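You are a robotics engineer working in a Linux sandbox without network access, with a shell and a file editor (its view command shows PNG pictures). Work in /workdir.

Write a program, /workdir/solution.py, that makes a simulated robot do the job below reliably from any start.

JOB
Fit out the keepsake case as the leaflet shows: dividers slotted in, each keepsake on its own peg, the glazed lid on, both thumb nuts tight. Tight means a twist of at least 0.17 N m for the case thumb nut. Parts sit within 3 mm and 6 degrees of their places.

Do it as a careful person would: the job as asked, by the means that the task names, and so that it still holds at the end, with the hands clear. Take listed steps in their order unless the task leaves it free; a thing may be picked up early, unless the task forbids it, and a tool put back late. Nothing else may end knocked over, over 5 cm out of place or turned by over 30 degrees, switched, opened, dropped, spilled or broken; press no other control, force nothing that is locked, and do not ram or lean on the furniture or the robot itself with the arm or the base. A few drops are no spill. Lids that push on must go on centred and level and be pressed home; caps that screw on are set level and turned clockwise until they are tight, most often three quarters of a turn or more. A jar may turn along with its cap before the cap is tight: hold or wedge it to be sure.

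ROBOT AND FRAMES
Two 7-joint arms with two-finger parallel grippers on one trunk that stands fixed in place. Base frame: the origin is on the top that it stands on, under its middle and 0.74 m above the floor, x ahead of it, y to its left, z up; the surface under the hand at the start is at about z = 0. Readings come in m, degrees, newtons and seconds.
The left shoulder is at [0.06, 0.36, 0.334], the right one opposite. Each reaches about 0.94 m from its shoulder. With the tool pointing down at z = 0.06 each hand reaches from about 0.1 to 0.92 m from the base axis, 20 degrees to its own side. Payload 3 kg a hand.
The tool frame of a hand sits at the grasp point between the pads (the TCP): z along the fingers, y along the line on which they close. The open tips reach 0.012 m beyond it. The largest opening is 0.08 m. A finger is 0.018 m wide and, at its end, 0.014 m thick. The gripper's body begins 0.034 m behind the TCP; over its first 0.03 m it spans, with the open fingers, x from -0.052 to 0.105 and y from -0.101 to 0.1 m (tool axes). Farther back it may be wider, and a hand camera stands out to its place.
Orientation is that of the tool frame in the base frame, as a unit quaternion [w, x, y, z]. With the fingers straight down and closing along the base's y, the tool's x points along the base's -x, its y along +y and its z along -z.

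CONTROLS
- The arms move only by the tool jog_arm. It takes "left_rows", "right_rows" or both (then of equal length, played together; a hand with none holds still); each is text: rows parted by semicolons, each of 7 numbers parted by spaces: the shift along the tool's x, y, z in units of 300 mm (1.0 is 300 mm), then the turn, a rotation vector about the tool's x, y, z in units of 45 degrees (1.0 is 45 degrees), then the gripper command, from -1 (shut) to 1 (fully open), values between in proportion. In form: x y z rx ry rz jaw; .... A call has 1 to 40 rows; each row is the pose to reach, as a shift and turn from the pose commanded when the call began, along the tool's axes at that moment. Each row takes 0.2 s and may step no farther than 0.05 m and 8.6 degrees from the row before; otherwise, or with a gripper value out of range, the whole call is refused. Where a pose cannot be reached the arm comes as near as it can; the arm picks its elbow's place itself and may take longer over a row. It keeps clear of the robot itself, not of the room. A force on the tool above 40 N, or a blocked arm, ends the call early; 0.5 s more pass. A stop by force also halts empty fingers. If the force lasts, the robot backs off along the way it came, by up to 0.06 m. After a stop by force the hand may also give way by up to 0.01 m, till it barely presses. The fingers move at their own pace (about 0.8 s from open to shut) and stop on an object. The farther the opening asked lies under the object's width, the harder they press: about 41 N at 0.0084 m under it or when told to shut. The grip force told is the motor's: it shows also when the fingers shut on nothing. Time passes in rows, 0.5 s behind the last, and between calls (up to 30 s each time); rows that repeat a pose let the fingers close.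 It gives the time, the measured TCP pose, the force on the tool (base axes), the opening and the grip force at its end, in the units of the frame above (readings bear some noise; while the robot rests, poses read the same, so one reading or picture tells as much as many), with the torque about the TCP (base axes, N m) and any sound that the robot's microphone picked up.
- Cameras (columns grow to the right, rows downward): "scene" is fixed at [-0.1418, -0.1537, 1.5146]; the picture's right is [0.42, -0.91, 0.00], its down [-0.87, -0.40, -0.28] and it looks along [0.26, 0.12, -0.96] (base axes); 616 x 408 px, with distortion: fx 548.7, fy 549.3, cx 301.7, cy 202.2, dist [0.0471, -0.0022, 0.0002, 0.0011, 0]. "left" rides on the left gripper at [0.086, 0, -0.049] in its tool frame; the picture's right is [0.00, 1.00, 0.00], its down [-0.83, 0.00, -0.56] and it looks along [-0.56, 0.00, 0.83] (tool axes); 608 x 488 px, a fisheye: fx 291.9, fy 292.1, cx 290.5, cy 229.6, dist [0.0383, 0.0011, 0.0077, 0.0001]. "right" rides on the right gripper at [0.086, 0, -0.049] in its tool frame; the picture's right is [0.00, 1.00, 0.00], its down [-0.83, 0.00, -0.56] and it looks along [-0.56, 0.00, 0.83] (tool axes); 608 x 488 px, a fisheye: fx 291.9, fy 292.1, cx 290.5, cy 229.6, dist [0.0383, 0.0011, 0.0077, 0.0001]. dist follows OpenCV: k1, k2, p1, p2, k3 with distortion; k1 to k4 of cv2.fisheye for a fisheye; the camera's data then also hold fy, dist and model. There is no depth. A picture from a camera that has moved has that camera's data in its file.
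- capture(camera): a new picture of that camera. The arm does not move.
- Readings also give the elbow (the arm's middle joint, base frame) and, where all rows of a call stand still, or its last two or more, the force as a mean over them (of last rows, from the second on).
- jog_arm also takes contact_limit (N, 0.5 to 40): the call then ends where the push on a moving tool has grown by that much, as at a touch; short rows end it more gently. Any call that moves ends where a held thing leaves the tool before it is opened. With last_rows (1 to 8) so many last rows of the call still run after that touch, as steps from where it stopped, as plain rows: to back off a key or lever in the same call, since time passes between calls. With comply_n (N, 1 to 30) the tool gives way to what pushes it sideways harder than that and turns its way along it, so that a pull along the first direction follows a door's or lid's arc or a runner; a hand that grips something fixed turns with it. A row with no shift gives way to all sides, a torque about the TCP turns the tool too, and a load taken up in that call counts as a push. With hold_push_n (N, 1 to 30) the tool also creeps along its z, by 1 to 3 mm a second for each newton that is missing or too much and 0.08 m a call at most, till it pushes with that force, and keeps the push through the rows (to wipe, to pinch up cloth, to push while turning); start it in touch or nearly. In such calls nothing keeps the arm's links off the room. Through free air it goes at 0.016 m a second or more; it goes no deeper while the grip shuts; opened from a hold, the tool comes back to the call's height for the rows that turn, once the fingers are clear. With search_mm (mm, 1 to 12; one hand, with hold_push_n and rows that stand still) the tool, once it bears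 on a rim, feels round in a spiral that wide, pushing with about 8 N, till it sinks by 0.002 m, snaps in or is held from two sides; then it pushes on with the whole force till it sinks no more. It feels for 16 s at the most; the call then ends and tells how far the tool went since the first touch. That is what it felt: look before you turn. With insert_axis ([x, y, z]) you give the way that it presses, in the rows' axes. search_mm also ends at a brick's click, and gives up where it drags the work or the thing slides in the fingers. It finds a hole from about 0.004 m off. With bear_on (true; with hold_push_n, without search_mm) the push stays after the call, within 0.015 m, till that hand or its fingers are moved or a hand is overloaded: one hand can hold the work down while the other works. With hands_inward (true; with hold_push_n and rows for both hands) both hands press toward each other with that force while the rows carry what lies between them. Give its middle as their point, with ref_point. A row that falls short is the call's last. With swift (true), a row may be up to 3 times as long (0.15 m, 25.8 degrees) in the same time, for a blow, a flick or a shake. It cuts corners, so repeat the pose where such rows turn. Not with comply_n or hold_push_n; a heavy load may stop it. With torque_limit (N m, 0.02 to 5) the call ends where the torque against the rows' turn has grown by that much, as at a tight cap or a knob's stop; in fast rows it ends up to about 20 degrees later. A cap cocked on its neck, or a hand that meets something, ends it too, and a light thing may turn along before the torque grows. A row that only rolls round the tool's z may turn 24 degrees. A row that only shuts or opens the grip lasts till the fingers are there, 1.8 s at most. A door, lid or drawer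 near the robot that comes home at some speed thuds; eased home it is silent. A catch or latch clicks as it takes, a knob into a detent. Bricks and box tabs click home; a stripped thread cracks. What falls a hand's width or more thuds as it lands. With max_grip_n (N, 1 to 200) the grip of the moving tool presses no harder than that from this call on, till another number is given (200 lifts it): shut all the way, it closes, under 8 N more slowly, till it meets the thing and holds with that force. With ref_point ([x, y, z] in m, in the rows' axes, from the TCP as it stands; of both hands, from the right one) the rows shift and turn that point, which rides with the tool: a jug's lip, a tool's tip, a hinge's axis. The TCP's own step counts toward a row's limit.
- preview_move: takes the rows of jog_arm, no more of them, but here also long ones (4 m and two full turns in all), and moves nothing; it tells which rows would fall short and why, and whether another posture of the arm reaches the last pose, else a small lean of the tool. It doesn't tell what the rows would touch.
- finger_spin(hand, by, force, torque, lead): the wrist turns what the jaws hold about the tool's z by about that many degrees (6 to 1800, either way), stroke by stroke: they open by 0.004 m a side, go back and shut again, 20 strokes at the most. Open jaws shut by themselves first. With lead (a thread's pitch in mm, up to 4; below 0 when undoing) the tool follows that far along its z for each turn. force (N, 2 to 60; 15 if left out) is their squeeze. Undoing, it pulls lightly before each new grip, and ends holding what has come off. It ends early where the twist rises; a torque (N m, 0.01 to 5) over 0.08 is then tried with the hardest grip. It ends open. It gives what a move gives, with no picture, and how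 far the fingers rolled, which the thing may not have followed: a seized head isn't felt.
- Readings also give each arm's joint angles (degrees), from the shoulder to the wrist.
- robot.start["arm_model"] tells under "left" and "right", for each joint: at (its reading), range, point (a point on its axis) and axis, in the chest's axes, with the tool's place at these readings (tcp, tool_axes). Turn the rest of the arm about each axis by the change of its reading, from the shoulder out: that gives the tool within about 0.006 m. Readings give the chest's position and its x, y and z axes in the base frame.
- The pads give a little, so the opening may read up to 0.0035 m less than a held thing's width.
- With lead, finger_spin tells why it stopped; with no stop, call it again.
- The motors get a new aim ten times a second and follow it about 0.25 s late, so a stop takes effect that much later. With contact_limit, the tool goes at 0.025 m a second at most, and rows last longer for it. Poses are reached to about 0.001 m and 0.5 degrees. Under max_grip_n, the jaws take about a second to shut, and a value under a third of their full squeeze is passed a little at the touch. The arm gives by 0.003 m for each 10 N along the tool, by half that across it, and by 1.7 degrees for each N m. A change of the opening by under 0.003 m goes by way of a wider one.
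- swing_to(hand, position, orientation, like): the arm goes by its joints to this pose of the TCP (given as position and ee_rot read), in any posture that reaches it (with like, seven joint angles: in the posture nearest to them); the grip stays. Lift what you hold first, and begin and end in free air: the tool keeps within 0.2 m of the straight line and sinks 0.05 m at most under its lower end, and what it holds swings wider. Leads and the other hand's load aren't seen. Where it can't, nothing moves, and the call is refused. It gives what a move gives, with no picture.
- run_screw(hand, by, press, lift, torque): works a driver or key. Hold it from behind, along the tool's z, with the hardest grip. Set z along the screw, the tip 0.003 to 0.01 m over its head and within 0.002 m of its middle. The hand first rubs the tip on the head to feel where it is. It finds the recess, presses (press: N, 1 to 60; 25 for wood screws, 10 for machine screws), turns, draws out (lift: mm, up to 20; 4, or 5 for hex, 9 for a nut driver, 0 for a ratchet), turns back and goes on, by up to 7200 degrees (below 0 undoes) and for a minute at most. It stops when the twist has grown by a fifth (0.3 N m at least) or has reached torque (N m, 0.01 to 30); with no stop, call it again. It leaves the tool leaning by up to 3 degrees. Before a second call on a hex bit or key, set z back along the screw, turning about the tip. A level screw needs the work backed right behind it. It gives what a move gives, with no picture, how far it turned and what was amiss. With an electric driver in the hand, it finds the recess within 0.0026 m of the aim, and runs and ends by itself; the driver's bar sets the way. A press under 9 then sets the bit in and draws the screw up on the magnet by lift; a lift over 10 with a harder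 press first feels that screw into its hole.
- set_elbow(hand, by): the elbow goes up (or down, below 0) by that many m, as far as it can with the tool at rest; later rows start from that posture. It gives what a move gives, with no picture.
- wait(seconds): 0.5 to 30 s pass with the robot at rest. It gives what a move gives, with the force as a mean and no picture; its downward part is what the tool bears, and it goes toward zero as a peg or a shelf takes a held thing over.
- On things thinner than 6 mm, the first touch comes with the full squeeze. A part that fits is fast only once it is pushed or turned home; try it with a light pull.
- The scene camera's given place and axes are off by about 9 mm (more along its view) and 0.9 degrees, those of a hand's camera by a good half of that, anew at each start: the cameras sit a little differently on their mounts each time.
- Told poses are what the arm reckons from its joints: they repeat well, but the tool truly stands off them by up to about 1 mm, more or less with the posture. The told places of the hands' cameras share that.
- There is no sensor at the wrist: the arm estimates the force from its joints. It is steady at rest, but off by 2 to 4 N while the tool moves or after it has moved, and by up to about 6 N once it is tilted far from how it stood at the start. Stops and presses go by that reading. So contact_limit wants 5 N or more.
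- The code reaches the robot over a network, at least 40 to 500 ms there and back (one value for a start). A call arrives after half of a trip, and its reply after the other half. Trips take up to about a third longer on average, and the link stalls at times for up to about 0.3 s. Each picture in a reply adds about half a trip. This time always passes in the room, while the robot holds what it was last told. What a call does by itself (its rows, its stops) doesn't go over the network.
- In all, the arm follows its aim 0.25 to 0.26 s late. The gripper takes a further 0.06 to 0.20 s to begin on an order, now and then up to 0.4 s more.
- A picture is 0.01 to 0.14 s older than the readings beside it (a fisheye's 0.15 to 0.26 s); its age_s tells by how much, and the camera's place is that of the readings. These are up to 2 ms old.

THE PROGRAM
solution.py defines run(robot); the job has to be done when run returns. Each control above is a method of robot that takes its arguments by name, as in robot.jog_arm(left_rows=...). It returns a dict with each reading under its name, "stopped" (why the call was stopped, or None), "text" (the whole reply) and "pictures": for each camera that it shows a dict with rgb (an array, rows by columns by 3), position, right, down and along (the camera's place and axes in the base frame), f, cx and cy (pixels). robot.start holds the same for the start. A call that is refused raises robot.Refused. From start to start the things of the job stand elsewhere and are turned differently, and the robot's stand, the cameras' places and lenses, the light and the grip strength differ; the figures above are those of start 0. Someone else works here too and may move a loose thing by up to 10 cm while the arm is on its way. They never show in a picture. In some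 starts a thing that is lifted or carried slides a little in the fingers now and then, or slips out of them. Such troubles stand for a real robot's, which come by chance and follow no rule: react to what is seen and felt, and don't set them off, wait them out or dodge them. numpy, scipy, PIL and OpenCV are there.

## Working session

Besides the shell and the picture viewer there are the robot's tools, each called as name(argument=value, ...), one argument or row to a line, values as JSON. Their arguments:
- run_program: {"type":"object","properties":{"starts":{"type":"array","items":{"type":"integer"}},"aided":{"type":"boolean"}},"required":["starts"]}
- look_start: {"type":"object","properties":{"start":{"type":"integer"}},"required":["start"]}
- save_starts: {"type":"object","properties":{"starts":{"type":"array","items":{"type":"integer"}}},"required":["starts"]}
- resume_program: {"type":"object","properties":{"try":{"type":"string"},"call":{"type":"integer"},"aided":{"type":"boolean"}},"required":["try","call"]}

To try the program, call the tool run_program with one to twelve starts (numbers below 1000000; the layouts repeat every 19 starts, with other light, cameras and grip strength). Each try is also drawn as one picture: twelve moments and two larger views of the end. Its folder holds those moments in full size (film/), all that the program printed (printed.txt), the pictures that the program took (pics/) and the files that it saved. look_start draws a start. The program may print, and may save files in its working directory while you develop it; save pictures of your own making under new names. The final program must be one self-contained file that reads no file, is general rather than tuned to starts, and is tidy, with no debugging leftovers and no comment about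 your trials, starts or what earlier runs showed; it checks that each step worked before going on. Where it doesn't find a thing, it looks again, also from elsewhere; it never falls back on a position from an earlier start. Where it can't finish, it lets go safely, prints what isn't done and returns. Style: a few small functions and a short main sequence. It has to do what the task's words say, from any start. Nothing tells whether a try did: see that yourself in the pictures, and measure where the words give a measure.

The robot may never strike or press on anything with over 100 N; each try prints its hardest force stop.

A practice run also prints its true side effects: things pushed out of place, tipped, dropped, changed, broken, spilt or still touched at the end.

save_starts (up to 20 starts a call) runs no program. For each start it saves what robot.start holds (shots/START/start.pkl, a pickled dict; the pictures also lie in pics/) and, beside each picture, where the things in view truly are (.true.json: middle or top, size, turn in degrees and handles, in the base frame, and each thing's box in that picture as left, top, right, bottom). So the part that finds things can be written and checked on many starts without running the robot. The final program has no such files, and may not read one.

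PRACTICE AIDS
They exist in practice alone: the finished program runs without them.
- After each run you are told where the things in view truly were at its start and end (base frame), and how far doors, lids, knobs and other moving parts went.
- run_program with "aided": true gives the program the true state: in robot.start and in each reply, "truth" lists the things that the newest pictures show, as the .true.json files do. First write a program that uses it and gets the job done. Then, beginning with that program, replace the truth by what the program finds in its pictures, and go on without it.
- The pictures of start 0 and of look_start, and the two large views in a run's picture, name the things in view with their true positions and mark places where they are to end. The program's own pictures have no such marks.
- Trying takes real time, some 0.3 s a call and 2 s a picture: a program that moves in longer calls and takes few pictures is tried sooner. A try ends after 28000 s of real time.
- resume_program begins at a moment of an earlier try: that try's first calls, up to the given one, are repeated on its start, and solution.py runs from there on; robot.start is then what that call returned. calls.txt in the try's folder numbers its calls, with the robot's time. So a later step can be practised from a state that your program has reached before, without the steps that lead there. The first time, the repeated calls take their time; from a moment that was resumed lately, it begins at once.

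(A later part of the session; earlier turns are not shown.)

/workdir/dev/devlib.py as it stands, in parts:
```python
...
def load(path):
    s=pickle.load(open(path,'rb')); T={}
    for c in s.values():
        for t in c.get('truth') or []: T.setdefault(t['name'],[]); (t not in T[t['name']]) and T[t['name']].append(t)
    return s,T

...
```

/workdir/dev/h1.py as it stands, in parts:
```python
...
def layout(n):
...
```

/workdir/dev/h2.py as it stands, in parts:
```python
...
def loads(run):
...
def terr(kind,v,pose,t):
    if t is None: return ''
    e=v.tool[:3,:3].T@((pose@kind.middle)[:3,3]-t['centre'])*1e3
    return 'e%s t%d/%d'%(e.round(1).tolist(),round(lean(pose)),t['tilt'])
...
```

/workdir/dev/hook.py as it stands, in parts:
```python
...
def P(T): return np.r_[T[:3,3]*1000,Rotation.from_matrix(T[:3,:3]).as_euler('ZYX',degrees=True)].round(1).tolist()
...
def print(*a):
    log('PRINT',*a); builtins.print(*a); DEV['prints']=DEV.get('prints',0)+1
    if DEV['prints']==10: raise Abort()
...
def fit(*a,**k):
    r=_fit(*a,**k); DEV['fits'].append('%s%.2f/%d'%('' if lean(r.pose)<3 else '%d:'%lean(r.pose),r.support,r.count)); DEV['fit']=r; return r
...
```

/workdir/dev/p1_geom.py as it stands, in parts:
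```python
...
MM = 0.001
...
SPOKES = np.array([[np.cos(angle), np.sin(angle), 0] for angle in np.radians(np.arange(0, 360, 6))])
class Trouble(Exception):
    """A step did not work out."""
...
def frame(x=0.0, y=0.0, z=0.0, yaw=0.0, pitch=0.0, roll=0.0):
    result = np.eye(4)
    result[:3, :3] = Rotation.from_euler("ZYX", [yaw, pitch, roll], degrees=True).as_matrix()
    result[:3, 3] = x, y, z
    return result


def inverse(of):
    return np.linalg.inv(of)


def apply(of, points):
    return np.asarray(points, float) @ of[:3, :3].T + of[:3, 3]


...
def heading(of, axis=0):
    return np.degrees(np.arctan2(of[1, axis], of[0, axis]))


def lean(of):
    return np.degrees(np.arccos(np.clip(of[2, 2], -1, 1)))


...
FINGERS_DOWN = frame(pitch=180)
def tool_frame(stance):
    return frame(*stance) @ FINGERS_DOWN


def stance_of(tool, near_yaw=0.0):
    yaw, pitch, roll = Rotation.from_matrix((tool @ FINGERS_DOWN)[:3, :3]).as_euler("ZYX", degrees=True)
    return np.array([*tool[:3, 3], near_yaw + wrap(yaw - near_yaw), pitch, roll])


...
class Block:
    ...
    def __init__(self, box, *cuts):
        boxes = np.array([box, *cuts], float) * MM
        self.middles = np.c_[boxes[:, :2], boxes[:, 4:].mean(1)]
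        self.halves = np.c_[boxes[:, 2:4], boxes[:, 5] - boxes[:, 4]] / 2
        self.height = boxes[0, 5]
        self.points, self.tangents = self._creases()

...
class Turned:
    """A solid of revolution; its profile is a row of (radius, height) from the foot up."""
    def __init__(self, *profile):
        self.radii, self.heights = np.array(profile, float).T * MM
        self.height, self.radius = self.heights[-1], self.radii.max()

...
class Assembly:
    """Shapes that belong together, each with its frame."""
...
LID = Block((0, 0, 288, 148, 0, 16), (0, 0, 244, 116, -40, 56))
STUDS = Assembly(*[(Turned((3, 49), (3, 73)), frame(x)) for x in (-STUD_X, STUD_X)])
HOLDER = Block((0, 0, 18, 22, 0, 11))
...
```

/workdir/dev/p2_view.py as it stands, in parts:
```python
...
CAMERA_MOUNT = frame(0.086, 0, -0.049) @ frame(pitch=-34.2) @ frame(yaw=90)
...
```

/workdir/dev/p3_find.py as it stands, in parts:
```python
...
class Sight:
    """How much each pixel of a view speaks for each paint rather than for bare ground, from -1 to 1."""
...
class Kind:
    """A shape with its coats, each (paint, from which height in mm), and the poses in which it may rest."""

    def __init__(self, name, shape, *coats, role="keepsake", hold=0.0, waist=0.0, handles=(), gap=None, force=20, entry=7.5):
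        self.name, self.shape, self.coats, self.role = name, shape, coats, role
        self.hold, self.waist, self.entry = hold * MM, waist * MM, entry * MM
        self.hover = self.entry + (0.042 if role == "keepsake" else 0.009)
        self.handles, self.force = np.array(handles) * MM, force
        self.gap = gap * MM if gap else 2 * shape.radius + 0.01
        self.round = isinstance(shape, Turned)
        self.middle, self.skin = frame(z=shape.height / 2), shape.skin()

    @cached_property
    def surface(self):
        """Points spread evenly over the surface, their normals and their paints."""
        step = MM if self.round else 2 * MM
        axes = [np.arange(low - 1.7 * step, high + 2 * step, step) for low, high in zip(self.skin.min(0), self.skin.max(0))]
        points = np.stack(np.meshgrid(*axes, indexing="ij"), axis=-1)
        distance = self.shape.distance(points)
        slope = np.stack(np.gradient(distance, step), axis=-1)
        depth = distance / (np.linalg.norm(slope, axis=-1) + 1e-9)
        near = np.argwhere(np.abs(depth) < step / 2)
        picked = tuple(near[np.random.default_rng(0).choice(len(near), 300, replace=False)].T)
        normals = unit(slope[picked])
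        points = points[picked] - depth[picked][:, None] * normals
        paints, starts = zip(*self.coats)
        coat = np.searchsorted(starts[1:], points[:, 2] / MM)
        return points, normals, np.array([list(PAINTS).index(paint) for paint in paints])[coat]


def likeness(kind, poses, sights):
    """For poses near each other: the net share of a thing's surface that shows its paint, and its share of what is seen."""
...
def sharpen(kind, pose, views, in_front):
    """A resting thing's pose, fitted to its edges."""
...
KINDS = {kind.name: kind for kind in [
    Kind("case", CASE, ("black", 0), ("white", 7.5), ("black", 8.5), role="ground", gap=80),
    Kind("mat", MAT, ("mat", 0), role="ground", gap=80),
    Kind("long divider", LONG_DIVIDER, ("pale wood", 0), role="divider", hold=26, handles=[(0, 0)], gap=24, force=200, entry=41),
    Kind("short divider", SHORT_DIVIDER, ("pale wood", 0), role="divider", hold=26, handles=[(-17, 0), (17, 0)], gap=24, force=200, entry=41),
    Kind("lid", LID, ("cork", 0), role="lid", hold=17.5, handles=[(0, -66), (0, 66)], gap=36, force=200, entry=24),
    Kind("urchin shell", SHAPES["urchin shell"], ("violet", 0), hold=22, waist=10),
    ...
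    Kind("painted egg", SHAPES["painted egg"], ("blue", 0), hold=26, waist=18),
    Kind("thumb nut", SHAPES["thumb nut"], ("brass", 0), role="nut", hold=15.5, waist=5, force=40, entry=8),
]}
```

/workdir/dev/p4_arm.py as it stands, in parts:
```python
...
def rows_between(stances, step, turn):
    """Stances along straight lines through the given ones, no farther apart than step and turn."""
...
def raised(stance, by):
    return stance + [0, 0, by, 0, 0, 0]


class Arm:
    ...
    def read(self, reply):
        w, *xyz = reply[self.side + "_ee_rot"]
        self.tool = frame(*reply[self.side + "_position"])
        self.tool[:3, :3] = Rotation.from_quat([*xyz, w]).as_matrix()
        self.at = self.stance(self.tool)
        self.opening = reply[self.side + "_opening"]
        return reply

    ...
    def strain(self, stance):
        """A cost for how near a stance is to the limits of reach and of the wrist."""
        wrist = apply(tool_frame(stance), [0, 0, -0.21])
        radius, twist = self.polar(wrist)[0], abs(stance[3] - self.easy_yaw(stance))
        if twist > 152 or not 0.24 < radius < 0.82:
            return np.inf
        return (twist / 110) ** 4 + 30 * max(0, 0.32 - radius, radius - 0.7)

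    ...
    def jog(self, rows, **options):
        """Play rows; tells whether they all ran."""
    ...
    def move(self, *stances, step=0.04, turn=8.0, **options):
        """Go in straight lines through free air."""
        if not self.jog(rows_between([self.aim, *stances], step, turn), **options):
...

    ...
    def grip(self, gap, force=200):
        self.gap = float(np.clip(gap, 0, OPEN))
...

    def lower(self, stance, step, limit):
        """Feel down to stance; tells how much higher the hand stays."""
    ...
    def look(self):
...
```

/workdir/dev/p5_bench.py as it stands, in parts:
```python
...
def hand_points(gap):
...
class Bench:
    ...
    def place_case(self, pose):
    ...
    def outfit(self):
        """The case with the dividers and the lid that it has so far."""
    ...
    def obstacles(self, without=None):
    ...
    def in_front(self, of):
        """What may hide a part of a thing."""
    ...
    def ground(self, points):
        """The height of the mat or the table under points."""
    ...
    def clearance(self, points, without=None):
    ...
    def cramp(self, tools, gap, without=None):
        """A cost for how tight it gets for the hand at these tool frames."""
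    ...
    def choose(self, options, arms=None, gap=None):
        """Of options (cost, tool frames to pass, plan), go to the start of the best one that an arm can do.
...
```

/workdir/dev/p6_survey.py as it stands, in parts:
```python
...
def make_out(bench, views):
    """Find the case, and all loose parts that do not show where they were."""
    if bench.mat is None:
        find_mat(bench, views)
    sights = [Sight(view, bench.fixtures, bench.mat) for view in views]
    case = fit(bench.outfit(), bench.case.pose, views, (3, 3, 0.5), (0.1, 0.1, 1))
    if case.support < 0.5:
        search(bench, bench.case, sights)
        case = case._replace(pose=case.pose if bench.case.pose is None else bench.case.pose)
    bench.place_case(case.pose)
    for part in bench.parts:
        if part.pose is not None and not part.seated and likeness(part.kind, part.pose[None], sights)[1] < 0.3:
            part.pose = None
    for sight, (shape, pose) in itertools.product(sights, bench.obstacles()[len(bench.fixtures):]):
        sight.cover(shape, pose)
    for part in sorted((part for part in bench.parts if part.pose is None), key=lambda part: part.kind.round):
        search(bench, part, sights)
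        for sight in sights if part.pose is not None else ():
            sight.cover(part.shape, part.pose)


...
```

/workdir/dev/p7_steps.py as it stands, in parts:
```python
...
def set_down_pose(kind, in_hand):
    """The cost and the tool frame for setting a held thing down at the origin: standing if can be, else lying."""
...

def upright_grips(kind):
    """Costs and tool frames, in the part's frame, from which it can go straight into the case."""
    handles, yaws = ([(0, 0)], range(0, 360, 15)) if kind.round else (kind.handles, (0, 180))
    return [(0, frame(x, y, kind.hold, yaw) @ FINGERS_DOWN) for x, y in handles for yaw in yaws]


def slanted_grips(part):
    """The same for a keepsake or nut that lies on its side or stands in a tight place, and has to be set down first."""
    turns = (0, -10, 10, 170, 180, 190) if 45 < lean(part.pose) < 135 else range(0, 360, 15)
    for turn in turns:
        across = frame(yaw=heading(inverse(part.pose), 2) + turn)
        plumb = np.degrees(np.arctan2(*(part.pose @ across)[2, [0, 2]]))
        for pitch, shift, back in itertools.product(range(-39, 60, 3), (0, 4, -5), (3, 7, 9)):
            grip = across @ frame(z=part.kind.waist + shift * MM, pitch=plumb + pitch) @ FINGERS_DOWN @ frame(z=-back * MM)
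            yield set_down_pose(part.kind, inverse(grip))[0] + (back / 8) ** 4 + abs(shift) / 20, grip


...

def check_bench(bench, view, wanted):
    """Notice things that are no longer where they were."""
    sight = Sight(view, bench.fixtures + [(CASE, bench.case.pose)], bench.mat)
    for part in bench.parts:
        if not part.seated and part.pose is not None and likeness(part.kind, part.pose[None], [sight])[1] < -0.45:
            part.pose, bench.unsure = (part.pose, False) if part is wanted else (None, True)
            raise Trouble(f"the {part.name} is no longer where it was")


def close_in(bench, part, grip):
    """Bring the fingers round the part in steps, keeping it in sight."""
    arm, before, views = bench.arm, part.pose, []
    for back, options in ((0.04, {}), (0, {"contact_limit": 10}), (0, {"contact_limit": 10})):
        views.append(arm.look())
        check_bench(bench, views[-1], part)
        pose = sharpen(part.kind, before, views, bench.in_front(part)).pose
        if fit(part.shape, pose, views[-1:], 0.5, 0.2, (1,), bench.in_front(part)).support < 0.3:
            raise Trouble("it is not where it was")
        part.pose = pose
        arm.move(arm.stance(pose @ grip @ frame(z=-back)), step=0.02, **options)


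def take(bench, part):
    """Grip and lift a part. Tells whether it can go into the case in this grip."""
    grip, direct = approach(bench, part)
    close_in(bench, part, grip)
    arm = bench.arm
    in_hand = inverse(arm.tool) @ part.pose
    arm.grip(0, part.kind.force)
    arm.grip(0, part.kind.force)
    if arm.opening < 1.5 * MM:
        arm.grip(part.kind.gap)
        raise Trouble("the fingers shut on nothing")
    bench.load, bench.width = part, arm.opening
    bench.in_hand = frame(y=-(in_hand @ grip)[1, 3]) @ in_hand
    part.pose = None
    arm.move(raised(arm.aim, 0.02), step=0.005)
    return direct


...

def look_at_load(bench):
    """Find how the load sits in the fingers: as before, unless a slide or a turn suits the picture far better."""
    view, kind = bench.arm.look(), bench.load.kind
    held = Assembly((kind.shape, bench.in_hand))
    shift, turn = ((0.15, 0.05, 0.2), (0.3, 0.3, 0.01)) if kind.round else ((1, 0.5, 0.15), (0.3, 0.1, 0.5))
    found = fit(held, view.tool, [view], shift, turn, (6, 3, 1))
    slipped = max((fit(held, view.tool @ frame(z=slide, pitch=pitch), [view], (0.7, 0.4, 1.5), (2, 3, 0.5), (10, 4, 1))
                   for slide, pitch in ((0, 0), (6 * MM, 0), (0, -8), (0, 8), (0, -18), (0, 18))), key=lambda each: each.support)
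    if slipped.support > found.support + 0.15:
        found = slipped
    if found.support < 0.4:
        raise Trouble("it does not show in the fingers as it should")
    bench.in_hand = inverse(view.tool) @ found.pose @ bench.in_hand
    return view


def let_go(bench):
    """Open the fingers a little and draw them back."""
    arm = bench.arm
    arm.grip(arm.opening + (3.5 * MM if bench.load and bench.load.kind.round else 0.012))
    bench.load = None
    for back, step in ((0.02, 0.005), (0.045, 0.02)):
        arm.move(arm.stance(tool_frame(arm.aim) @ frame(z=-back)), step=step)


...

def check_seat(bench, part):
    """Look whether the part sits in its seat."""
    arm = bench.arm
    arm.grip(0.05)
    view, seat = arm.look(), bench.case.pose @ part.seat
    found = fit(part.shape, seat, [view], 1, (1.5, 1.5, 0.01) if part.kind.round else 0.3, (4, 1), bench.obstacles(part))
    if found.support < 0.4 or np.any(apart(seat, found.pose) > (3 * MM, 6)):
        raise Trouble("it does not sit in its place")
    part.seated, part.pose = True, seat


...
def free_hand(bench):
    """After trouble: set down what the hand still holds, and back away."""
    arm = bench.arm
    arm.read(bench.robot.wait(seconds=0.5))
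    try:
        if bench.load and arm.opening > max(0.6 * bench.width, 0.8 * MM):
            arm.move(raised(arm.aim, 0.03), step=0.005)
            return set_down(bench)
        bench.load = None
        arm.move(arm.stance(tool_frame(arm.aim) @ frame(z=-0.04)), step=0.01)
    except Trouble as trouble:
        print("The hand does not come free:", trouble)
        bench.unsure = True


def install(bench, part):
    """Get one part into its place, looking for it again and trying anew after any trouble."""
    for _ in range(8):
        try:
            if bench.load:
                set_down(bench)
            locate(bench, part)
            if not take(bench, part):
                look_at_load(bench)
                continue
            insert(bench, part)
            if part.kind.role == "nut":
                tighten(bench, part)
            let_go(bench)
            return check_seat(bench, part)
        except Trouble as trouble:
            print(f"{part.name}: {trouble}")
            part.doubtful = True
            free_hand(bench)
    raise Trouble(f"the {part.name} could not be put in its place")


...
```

```bash
cd /workdir/dev; mkdir -p bak/021; cp p[0-9]_*.py hook.py bak/021/; python - <<'E'
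s=open('p7_steps.py').read()
def swap(s,a,b,new):
    i=s.index(a); j=s.index(b,i) if b else len(s)
    return s[:i]+new+s[j:]
s=swap(s,'def upright_grips','def slanted_grips','''def upright_grips(kind):
    """Costs and tool frames, in the part's frame, from which it can go straight into the case."""
    return [(0, frame(yaw=turn) @ frame(x, y, kind.hold, yaw) @ FINGERS_DOWN) for turn in kind.turns for x, y, yaw in kind.handles]


''')
s=swap(s,'def check_bench','def take(','''def close_in(bench, part, grip):
    """Bring the fingers round the part in steps, keeping it in sight."""
    arm, before, views = bench.arm, part.pose, []
    for back, options in ((0.04, {}), (0, {"contact_limit": 10}), (0, {"contact_limit": 10})):
        views.append(arm.look())
        pose = sharpen(part.kind, before, views, bench.in_front(part)).pose
        edges = fit(part.shape, pose, views[-1:], 0.5, 0.2, (1,), bench.in_front(part))
        paint = likeness(part.kind, pose[None], [Sight(views[-1], bench.obstacles(part), bench.mat)])[1]
        if edges.support < 0.3 or paint < -0.45:
            raise Trouble("it is not where it was")
        part.pose = pose
        arm.move(arm.stance(pose @ grip @ frame(z=-back)), step=0.02, **options)


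''')
s=swap(s,'def look_at_load','def check_seat','''PLAY = {"divider": ((1, 0.4, 0.2), (0.2, 0.1, 0.4)), "lid": ((1.5, 0.7, 1.5), (3, 2, 0.7))}
NUDGES = np.array([(0, 0), (0, 0), (1, 0), (-1, 0), (0, 1), (0, -1)]) * MM


def look_at_load(bench):
    """Find how the load sits in the fingers now."""
    view, kind = bench.arm.look(), bench.load.kind
    play = PLAY.get(kind.role, ((2, 0.5, 3), (0.3, 0.3, 0.01)))
    found = fit(Assembly((kind.shape, bench.in_hand)), view.tool, [view], *play, (16, 6, 2, 1))
    if found.support < 0.45:
        raise Trouble("it does not show in the fingers as it should")
    change = inverse(view.tool) @ found.pose
    if kind.round:
        # One picture tells little along the line of sight, so only a clear slide counts.
        sight = (bench.in_hand @ kind.middle - CAMERA_MOUNT)[:3, 3]
        slide = change[2, 3] - change[0, 3] * sight[2] / sight[0]
        change = frame(z=slide * (abs(slide) > 2 * MM))
    bench.in_hand = change @ bench.in_hand
    return view


def let_go(bench, kind):
    """Open the fingers a little and draw them back."""
    arm = bench.arm
    arm.grip(arm.opening + (0.012 if kind.role == "lid" else 3.5 * MM))
    bench.load = None
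    for back, step in ((0.02, 0.005), (0.045, 0.02)):
        arm.move(arm.stance(tool_frame(arm.aim) @ frame(z=-back)), step=step)


def free_spots(bench, count=16):
    """Places with the most room about them, on the mat if can be."""
    spots = np.array([(x, y, 0.02) for x in np.arange(0.18, 0.52, 0.02) for y in np.arange(-0.3, 0.56, 0.02)])
    spots = spots[np.ptp(bench.ground(spots[:, None] + 0.035 * SPOKES), axis=1) == 0]
    merit = np.minimum(bench.clearance(spots), 0.09) - 0.1 * np.abs(spots[:, 1]) + 2 * bench.ground(spots)
    return [frame(x, y, bench.ground(np.array([x, y, 0]))) for x, y, _ in spots[np.argsort(-merit)[:count * 4:4]]]


def rest_options(bench, kind):
    """Ways to set the load down where it can be seen and taken again."""
    tool = set_down_pose(kind, bench.in_hand)[1]
    for spot, yaw in itertools.product(free_spots(bench), range(0, 360, 30)):
        down = spot @ frame(yaw=yaw) @ tool
        tools, rest = [frame(z=0.04) @ down, down, down @ frame(z=-0.065)], down @ bench.in_hand
        skin = apply(rest, kind.skin)
        if bench.clearance(skin).min() > 0.01 and (kind.round or np.all(bench.ground(skin))):
            cost = bench.cramp(tools, kind.gap) + 10 * abs(spot[1, 3])
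            if lean(rest) > 45:
                next_tool = tool_frame([*(rest @ kind.middle)[:2, 3], spot[2, 3] + 0.02, heading(rest, 2) + 180, -30, 0])
                cost += min(20, bench.cramp([next_tool], kind.gap) + min(arm.strain(arm.stance(next_tool)) for arm in bench.arms))
            yield cost, tools, None


def set_down(bench):
    """Put the load on a free spot, upright if the grip allows, to take it anew."""
    part, arm = bench.load, bench.arm
    stance = bench.choose(rest_options(bench, part.kind)).stances[1]
    arm.lower(raised(stance, -2 * MM), 1.2 * MM, 6 if part.kind.round else 15)
    part.pose, part.doubtful = tool_frame(stance) @ bench.in_hand, True
    let_go(bench, part.kind)


def seat_options(bench, part):
    """Ways to hold the part in its seat, by the room that they leave for the hand; a low keepsake may lean a little."""
    kind, hand = part.kind, hand_points(bench.arm.opening + MM)
    unturned = frame(yaw=-heading(FINGERS_DOWN @ bench.in_hand)) if kind.round else np.eye(4)
    leans = (0, -3.5, 3.5, -7, 7) if kind.role == "keepsake" and kind.hold < 0.028 else (0,)
    for yaw, roll in itertools.product(kind.turns, leans):
        seat = part.seat @ frame(yaw=yaw) @ frame(z=0.006, roll=roll) @ frame(z=-0.006) @ unturned
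        tool = bench.case.pose @ seat @ inverse(bench.in_hand)
        room = bench.room(np.vstack([apply(frame(z=over) @ tool, hand) for over in (1.5 * MM, 0.012)]))
        if room > -1.5 * MM:
            yield 2.5 * max(0, 3 - room / MM) + abs(roll) / 10, [frame(z=kind.hover) @ tool, tool], seat


def take_aim(bench, part):
    """Hover over the seat and look at both the part and the case; returns the stance that seats it."""
    arm = bench.arm
    seat = bench.choose(seat_options(bench, part)).plan
    view = look_at_load(bench)
    hiding = [(part.shape, view.tool @ bench.in_hand)] + [(each.shape, each.pose) for each in bench.parts if each.seated and each.kind.round]
    case = fit(bench.outfit(), bench.case.pose, [view], (2.5, 2.5, 0.7), (0.15, 0.15, 0.7), (12, 4, 1), hiding)
    if case.support < 0.5:
        bench.unsure = True
        raise Trouble("the case is not where it was")
    bench.place_case(case.pose)
    nudge = NUDGES[part.misses % len(NUDGES)] * (1.7 if part.kind.round else 0.9)
    return arm.stance(case.pose @ seat @ inverse(bench.in_hand) @ frame(*nudge) @ inverse(view.tool) @ arm.tool)


def goes_in(arm, kind, goal):
    """Lower the load from just over its seat, and tell whether it got there."""
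    near = arm.jog(rows_between([arm.aim, raised(goal, kind.entry + 4 * MM)], 0.01, 8), contact_limit=10)
    return near and arm.lower(goal, *((MM, 7) if kind.round else (1.4 * MM, 12))) < kind.home


def insert(bench, part):
    """Lower the part into its seat; where it catches, lift it and take aim again."""
    # A divider that has caught is turned in the fingers, and has to be set straight first.
    for _ in range(1 if part.kind.role == "divider" else 4):
        goal = take_aim(bench, part)
        if goes_in(bench.arm, part.kind, goal):
            return
        part.misses += 1
        bench.arm.move(raised(goal, part.kind.hover), step=0.005)
    raise Trouble("it does not go in")


''')
s=s.replace('''            if not take(bench, part):
                look_at_load(bench)
                continue
''','''            if not take(bench, part):
                continue
''').replace("            let_go(bench)\n","            let_go(bench, part.kind)\n")
s=s.replace("arm.move(raised(arm.aim, 0.03), step=0.005)\n            return set_down(bench)","arm.move(raised(arm.aim, 0.05), step=0.01)\n            return set_down(bench)")
open('p7_steps.py','w').write(s)

s=open('p3_find.py').read()
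s=swap(s,'    def __init__(self, name, shape, *coats','    @cached_property','''    def __init__(self, name, shape, *coats, role="keepsake", hold=0, waist=0, handles=((0, 0, 0),), gap=None, force=20, entry=7.5, home=4.5):
        self.name, self.shape, self.coats, self.role, self.force = name, shape, coats, role, force
        self.round = isinstance(shape, Turned)
        self.turns = range(0, 360, 15 if self.round else 180)
        self.middle, self.skin = frame(z=shape.height / 2), shape.skin()
        self.hold, self.waist, self.entry, self.home = hold * MM, waist * MM, entry * MM, home * MM
        self.hover = self.entry + (0.042 if role == "keepsake" else 0.009)
        self.handles = np.array(handles) * [MM, MM, 1]
        self.gap = gap * MM if gap else 2 * shape.radius + 0.01

''')
s=s.replace("handles=[(0, 0)], gap=24, force=200, entry=41","handles=[(17, 0, 0)], gap=24, force=200, entry=41, home=9")
s=s.replace("handles=[(-17, 0), (17, 0)], gap=24, force=200, entry=41","handles=[(22, 0, 0)], gap=24, force=200, entry=41, home=9")
s=s.replace("handles=[(0, -66), (0, 66)]","handles=[(0, 66, 0), (0, 66, 180)]")
s=s.replace("force=40, entry=8)","force=40, entry=8, home=10)")
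open('p3_find.py','w').write(s)
s=open('p1_geom.py').read()
s=s.replace("STUDS = Assembly(*[(Turned((3, 49), (3, 73))","STUDS = Assembly(*[(Turned((6, 49), (6, 73))")
open('p1_geom.py','w').write(s)
s=open('p6_survey.py').read()
s=s.replace("key=lambda part: part.kind.round):","key=lambda part: -len(part.kind.skin) * (not part.kind.round)):")
open('p6_survey.py','w').write(s)
E
python - <<'E' 2>&1 | grep -v -i -e gimbal -e "stances = "
from h1 import *
from h2 import loads,terr
from g1 import bench_at
print({k:len(v.skin) for k,v in KINDS.items()})
for st in (0,4):
    for n,kind,v,ih,first,t in loads(f'021_start{st}'):
        if not kind.round or not first: continue
        f=fit(Assembly((kind.shape,ih)),v.tool,[v],(2,.5,3),(.3,.3,.01),(16,6,2,1)); ch=inverse(v.tool)@f.pose
        sight=(ih@kind.middle-CAMERA_MOUNT)[:3,3]
        print(st,n,kind.name,'%.2f'%f.support,P(ch)[:3],'slide %.1f'%(1e3*(ch[2,3]-ch[0,3]*sight[2]/sight[0])),'prior',terr(kind,v,v.tool@ih,t))
b=layout(0)
for p in b.parts:
    g=upright_grips(p.kind)[0][1]; b.in_hand=inverse(g); b.load=p
    b.arm.opening={'urchin shell':.0284,'pine cone':.0247,'thread reel':.0252,'table bell':.0078,'bottle cork':.0263,'chess pawn':.0166,'toy lighthouse':.02,'painted egg':.025,'lid':.015,'thumb nut':.024}.get(p.name,.0033)
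    o=sorted(((c,stance_of(t[1])) for c,t,_ in seat_options(b,p)),key=lambda e:e[0])
    print(p.name,len(o),[(round(float(c),1),int(s[3]),round(float(s[5]))) for c,s in o[:7]])
    if p.name in ('lid','long divider','short divider'):
        t0=time.time(); print('   rest',len([1 for c,_,_ in rest_options(b,p.kind) if c<50]),'%.1fs'%(time.time()-t0))
    p.seated=True; b.place_case(b.case.pose)
E
```

```text
{'case': 5242, 'mat': 20872, 'long divider': 714, 'short divider': 364, 'lid': 4186, 'urchin shell': 84, 'pine cone': 72, 'thread reel': 96, 'table bell': 96, 'bottle cork': 60, 'chess pawn': 108, 'toy lighthouse': 84, 'painted egg': 96, 'thumb nut': 48}
0 271 urchin shell 0.94 [1.59 0.11 0.69] slide 1.8 prior e[1.1, -0.5, -1.7] t5/5
0 349 urchin shell 0.81 [ 2.14 -0.02 -0.8 ] slide 0.7 prior e[-0.7, -0.8, 0.1] t3/3
0 419 urchin shell 0.82 [ 2.67  0.27 -0.83] slide 1.0 prior e[-2.0, -0.9, 0.1] t3/3
0 492 urchin shell 0.86 [ 2.04 -0.04 -0.61] slide 0.8 prior e[-0.5, -1.2, -0.6] t2/2
0 561 urchin shell 0.84 [ 1.86  0.35 -0.87] slide 0.4 prior e[-0.9, -1.2, 0.4] t2/2
0 629 urchin shell 0.64 [1.91 0.05 0.88] slide 2.2 prior e[-0.7, -0.5, -1.7] t3/7
0 718 urchin shell 0.92 [ 1.87  0.19 -1.36] slide -0.1 prior e[0.5, -0.1, 0.2] t5/6
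0 790 urchin shell 0.78 [2.15 0.37 1.81] slide 3.3 prior e[-0.1, -0.4, -2.5] t2/2
4 314 urchin shell 0.92 [ 2.76 -0.22 -0.89] slide 1.0 prior e[0.0, 0.1, 0.3] t5/4
4 356 pine cone 0.70 [-0.2  -0.12  0.11] slide -0.0 prior e[-0.1, 0.4, 0.6] t0/0
4 381 thread reel 0.61 [-0.04 -0.09 -0.01] slide -0.0 prior e[0.3, 0.5, 0.6] t0/0
4 422 thread reel 0.65 [ 0.08 -0.24  0.54] slide 0.6 prior e[-0.9, 0.0, 0.8] t0/0
4 449 table bell 0.78 [ 1.26 -0.32  1.47] slide 2.4 prior e[-1.1, 0.2, -1.4] t0/1
4 475 bottle cork 0.82 [ 0.63 -0.05 -0.22] slide 0.2 prior e[-0.9, 0.3, 0.9] t0/1
4 516 chess pawn 0.87 [-0.19 -0.88 -0.74] slide -0.9 prior e[0.7, 0.6, 1.4] t99/99
4 553 chess pawn 0.92 [ 0.84 -0.38 -0.76] slide -0.2 prior e[-1.6, -0.1, 1.6] t100/99
4 588 chess pawn 0.76 [ 0.83 -0.51  0.17] slide 0.7 prior e[-0.9, 0.0, 0.4] t102/99
4 623 chess pawn 0.73 [ 0.89 -0.91  0.03] slide 0.6 prior e[-1.0, 0.6, 0.6] t101/99
4 658 chess pawn 0.74 [ 1.47 -0.39 -1.  ] slide 0.0 prior e[-1.5, 0.2, 0.4] t101/99
4 693 chess pawn 0.77 [ 1.22 -0.35 -0.71] slide 0.1 prior e[-1.6, 0.5, 0.6] t101/99
4 728 chess pawn 0.91 [ 0.84 -0.36 -0.98] slide -0.4 prior e[-1.9, 0.2, 0.8] t100/99
4 763 chess pawn 0.73 [ 1.31 -0.48 -0.23] slide 0.7 prior e[-1.7, 0.1, 0.6] t102/99
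long divider 2 [(0.0, -89, 0), (0.0, 90, 0)]
   rest 14 0.8s
short divider 2 [(5.0, 0, 0), (5.0, -180, 0)]
   rest 98 2.3s
short divider 2 [(5.0, 0, 0), (5.0, -180, 0)]
   rest 99 2.3s
short divider 2 [(0.0, 0, 0), (0.0, -180, 0)]
   rest 99 2.3s
urchin shell 14 [(6.1, -44, 7), (6.1, 135, -7), (8.5, -45, 3), (8.5, 135, -3), (10.2, -89, 7), (10.2, 90, -7), (10.2, 0, 7)]
pine cone 78 [(0.0, 0, 0), (0.0, -180, 0), (1.7, -44, 7), (1.7, 135, -7), (1.7, 45, -7), (1.7, -135, 7), (1.8, -45, 3)]
thread reel 24 [(0.3, 0, 0), (0.3, -180, 0), (1.2, -45, 0), (1.2, 45, 0), (1.2, 135, 0), (1.2, -135, 0), (1.9, -89, 0)]
table bell 24 [(0.0, -89, 0), (0.0, -74, 0), (0.0, -60, 0), (0.0, -45, 0), (0.0, -30, 0), (0.0, -15, 0), (0.0, 0, 0)]
bottle cork 24 [(1.2, -45, 0), (1.2, 45, 0), (1.2, 135, 0), (1.2, -135, 0), (3.3, -89, 0), (3.3, 90, 0), (3.3, 0, 0)]
chess pawn 24 [(0.0, -89, 0), (0.0, -74, 0), (0.0, -60, 0), (0.0, -45, 0), (0.0, -30, 0), (0.0, 0, 0), (0.0, 15, 0)]
toy lighthouse 24 [(0.0, -45, 0), (0.0, -30, 0), (0.0, -15, 0), (0.0, 0, 0), (0.0, 30, 0), (0.0, 45, 0), (0.0, 135, 0)]
painted egg 52 [(1.9, -45, -3), (1.9, 135, 3), (2.2, -44, -7), (2.2, 135, 7), (5.1, -45, 0), (5.1, 135, 0), (6.3, -89, -7)]
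lid 2 [(0.0, -89, 0), (0.0, 90, 0)]
   rest 1 1.5s
thumb nut 24 [(0.0, -89, 0), (0.0, -74, 0), (0.0, -60, 0), (0.0, -45, 0), (0.0, -30, 0), (0.0, -15, 0), (0.0, 0, 0)]
thumb nut 24 [(0.0, -89, 0), (0.0, -74, 0), (0.0, -60, 0), (0.0, -45, 0), (0.0, -30, 0), (0.0, -15, 0), (0.0, 0, 0)]
```

```bash
cd /workdir/dev; ls; wc -l p*.py hook.py; cat mk.sh
```

```text
bak
base.py
c1.py
c2.py
c3.py
c4.py
c5.py
cal0.npy
devlib.py
e1.py
e2.py
e3.py
e4.py
f1.py
f2.py
g1.py
h1.py
h2.py
hook.py
hook_old.py
m1.py
m2.py
m3.py
m4.py
m5.py
m6.py
mk.sh
p1_geom.py
p2_view.py
p3_find.py
p4_arm.py
p5_bench.py
p6_survey.py
p7_steps.py
pr.sh
prof.py
show.py
t1.py
t2.py
t3.py
t4.py
t5.py
t6.py
t7.py
t8.py
vis.py
x1.py
x2.py
x3.py
x4.py
x5.py
x5lib.py
x6.py
x7.py
xbase.py
y1.py
  206 p1_geom.py
  150 p2_view.py
  218 p3_find.py
  109 p4_arm.py
  125 p5_bench.py
  131 p6_survey.py
  305 p7_steps.py
   50 prof.py
  102 hook.py
 1396 total
#!/bin/bash
# mk.sh test.py : build solution.py from modules + dev hook + test
cd /workdir/dev; cat p[0-9]_*.py hook.py "$@" > ../solution.py; python -c "import ast;ast.parse(open('../solution.py').read())"
```

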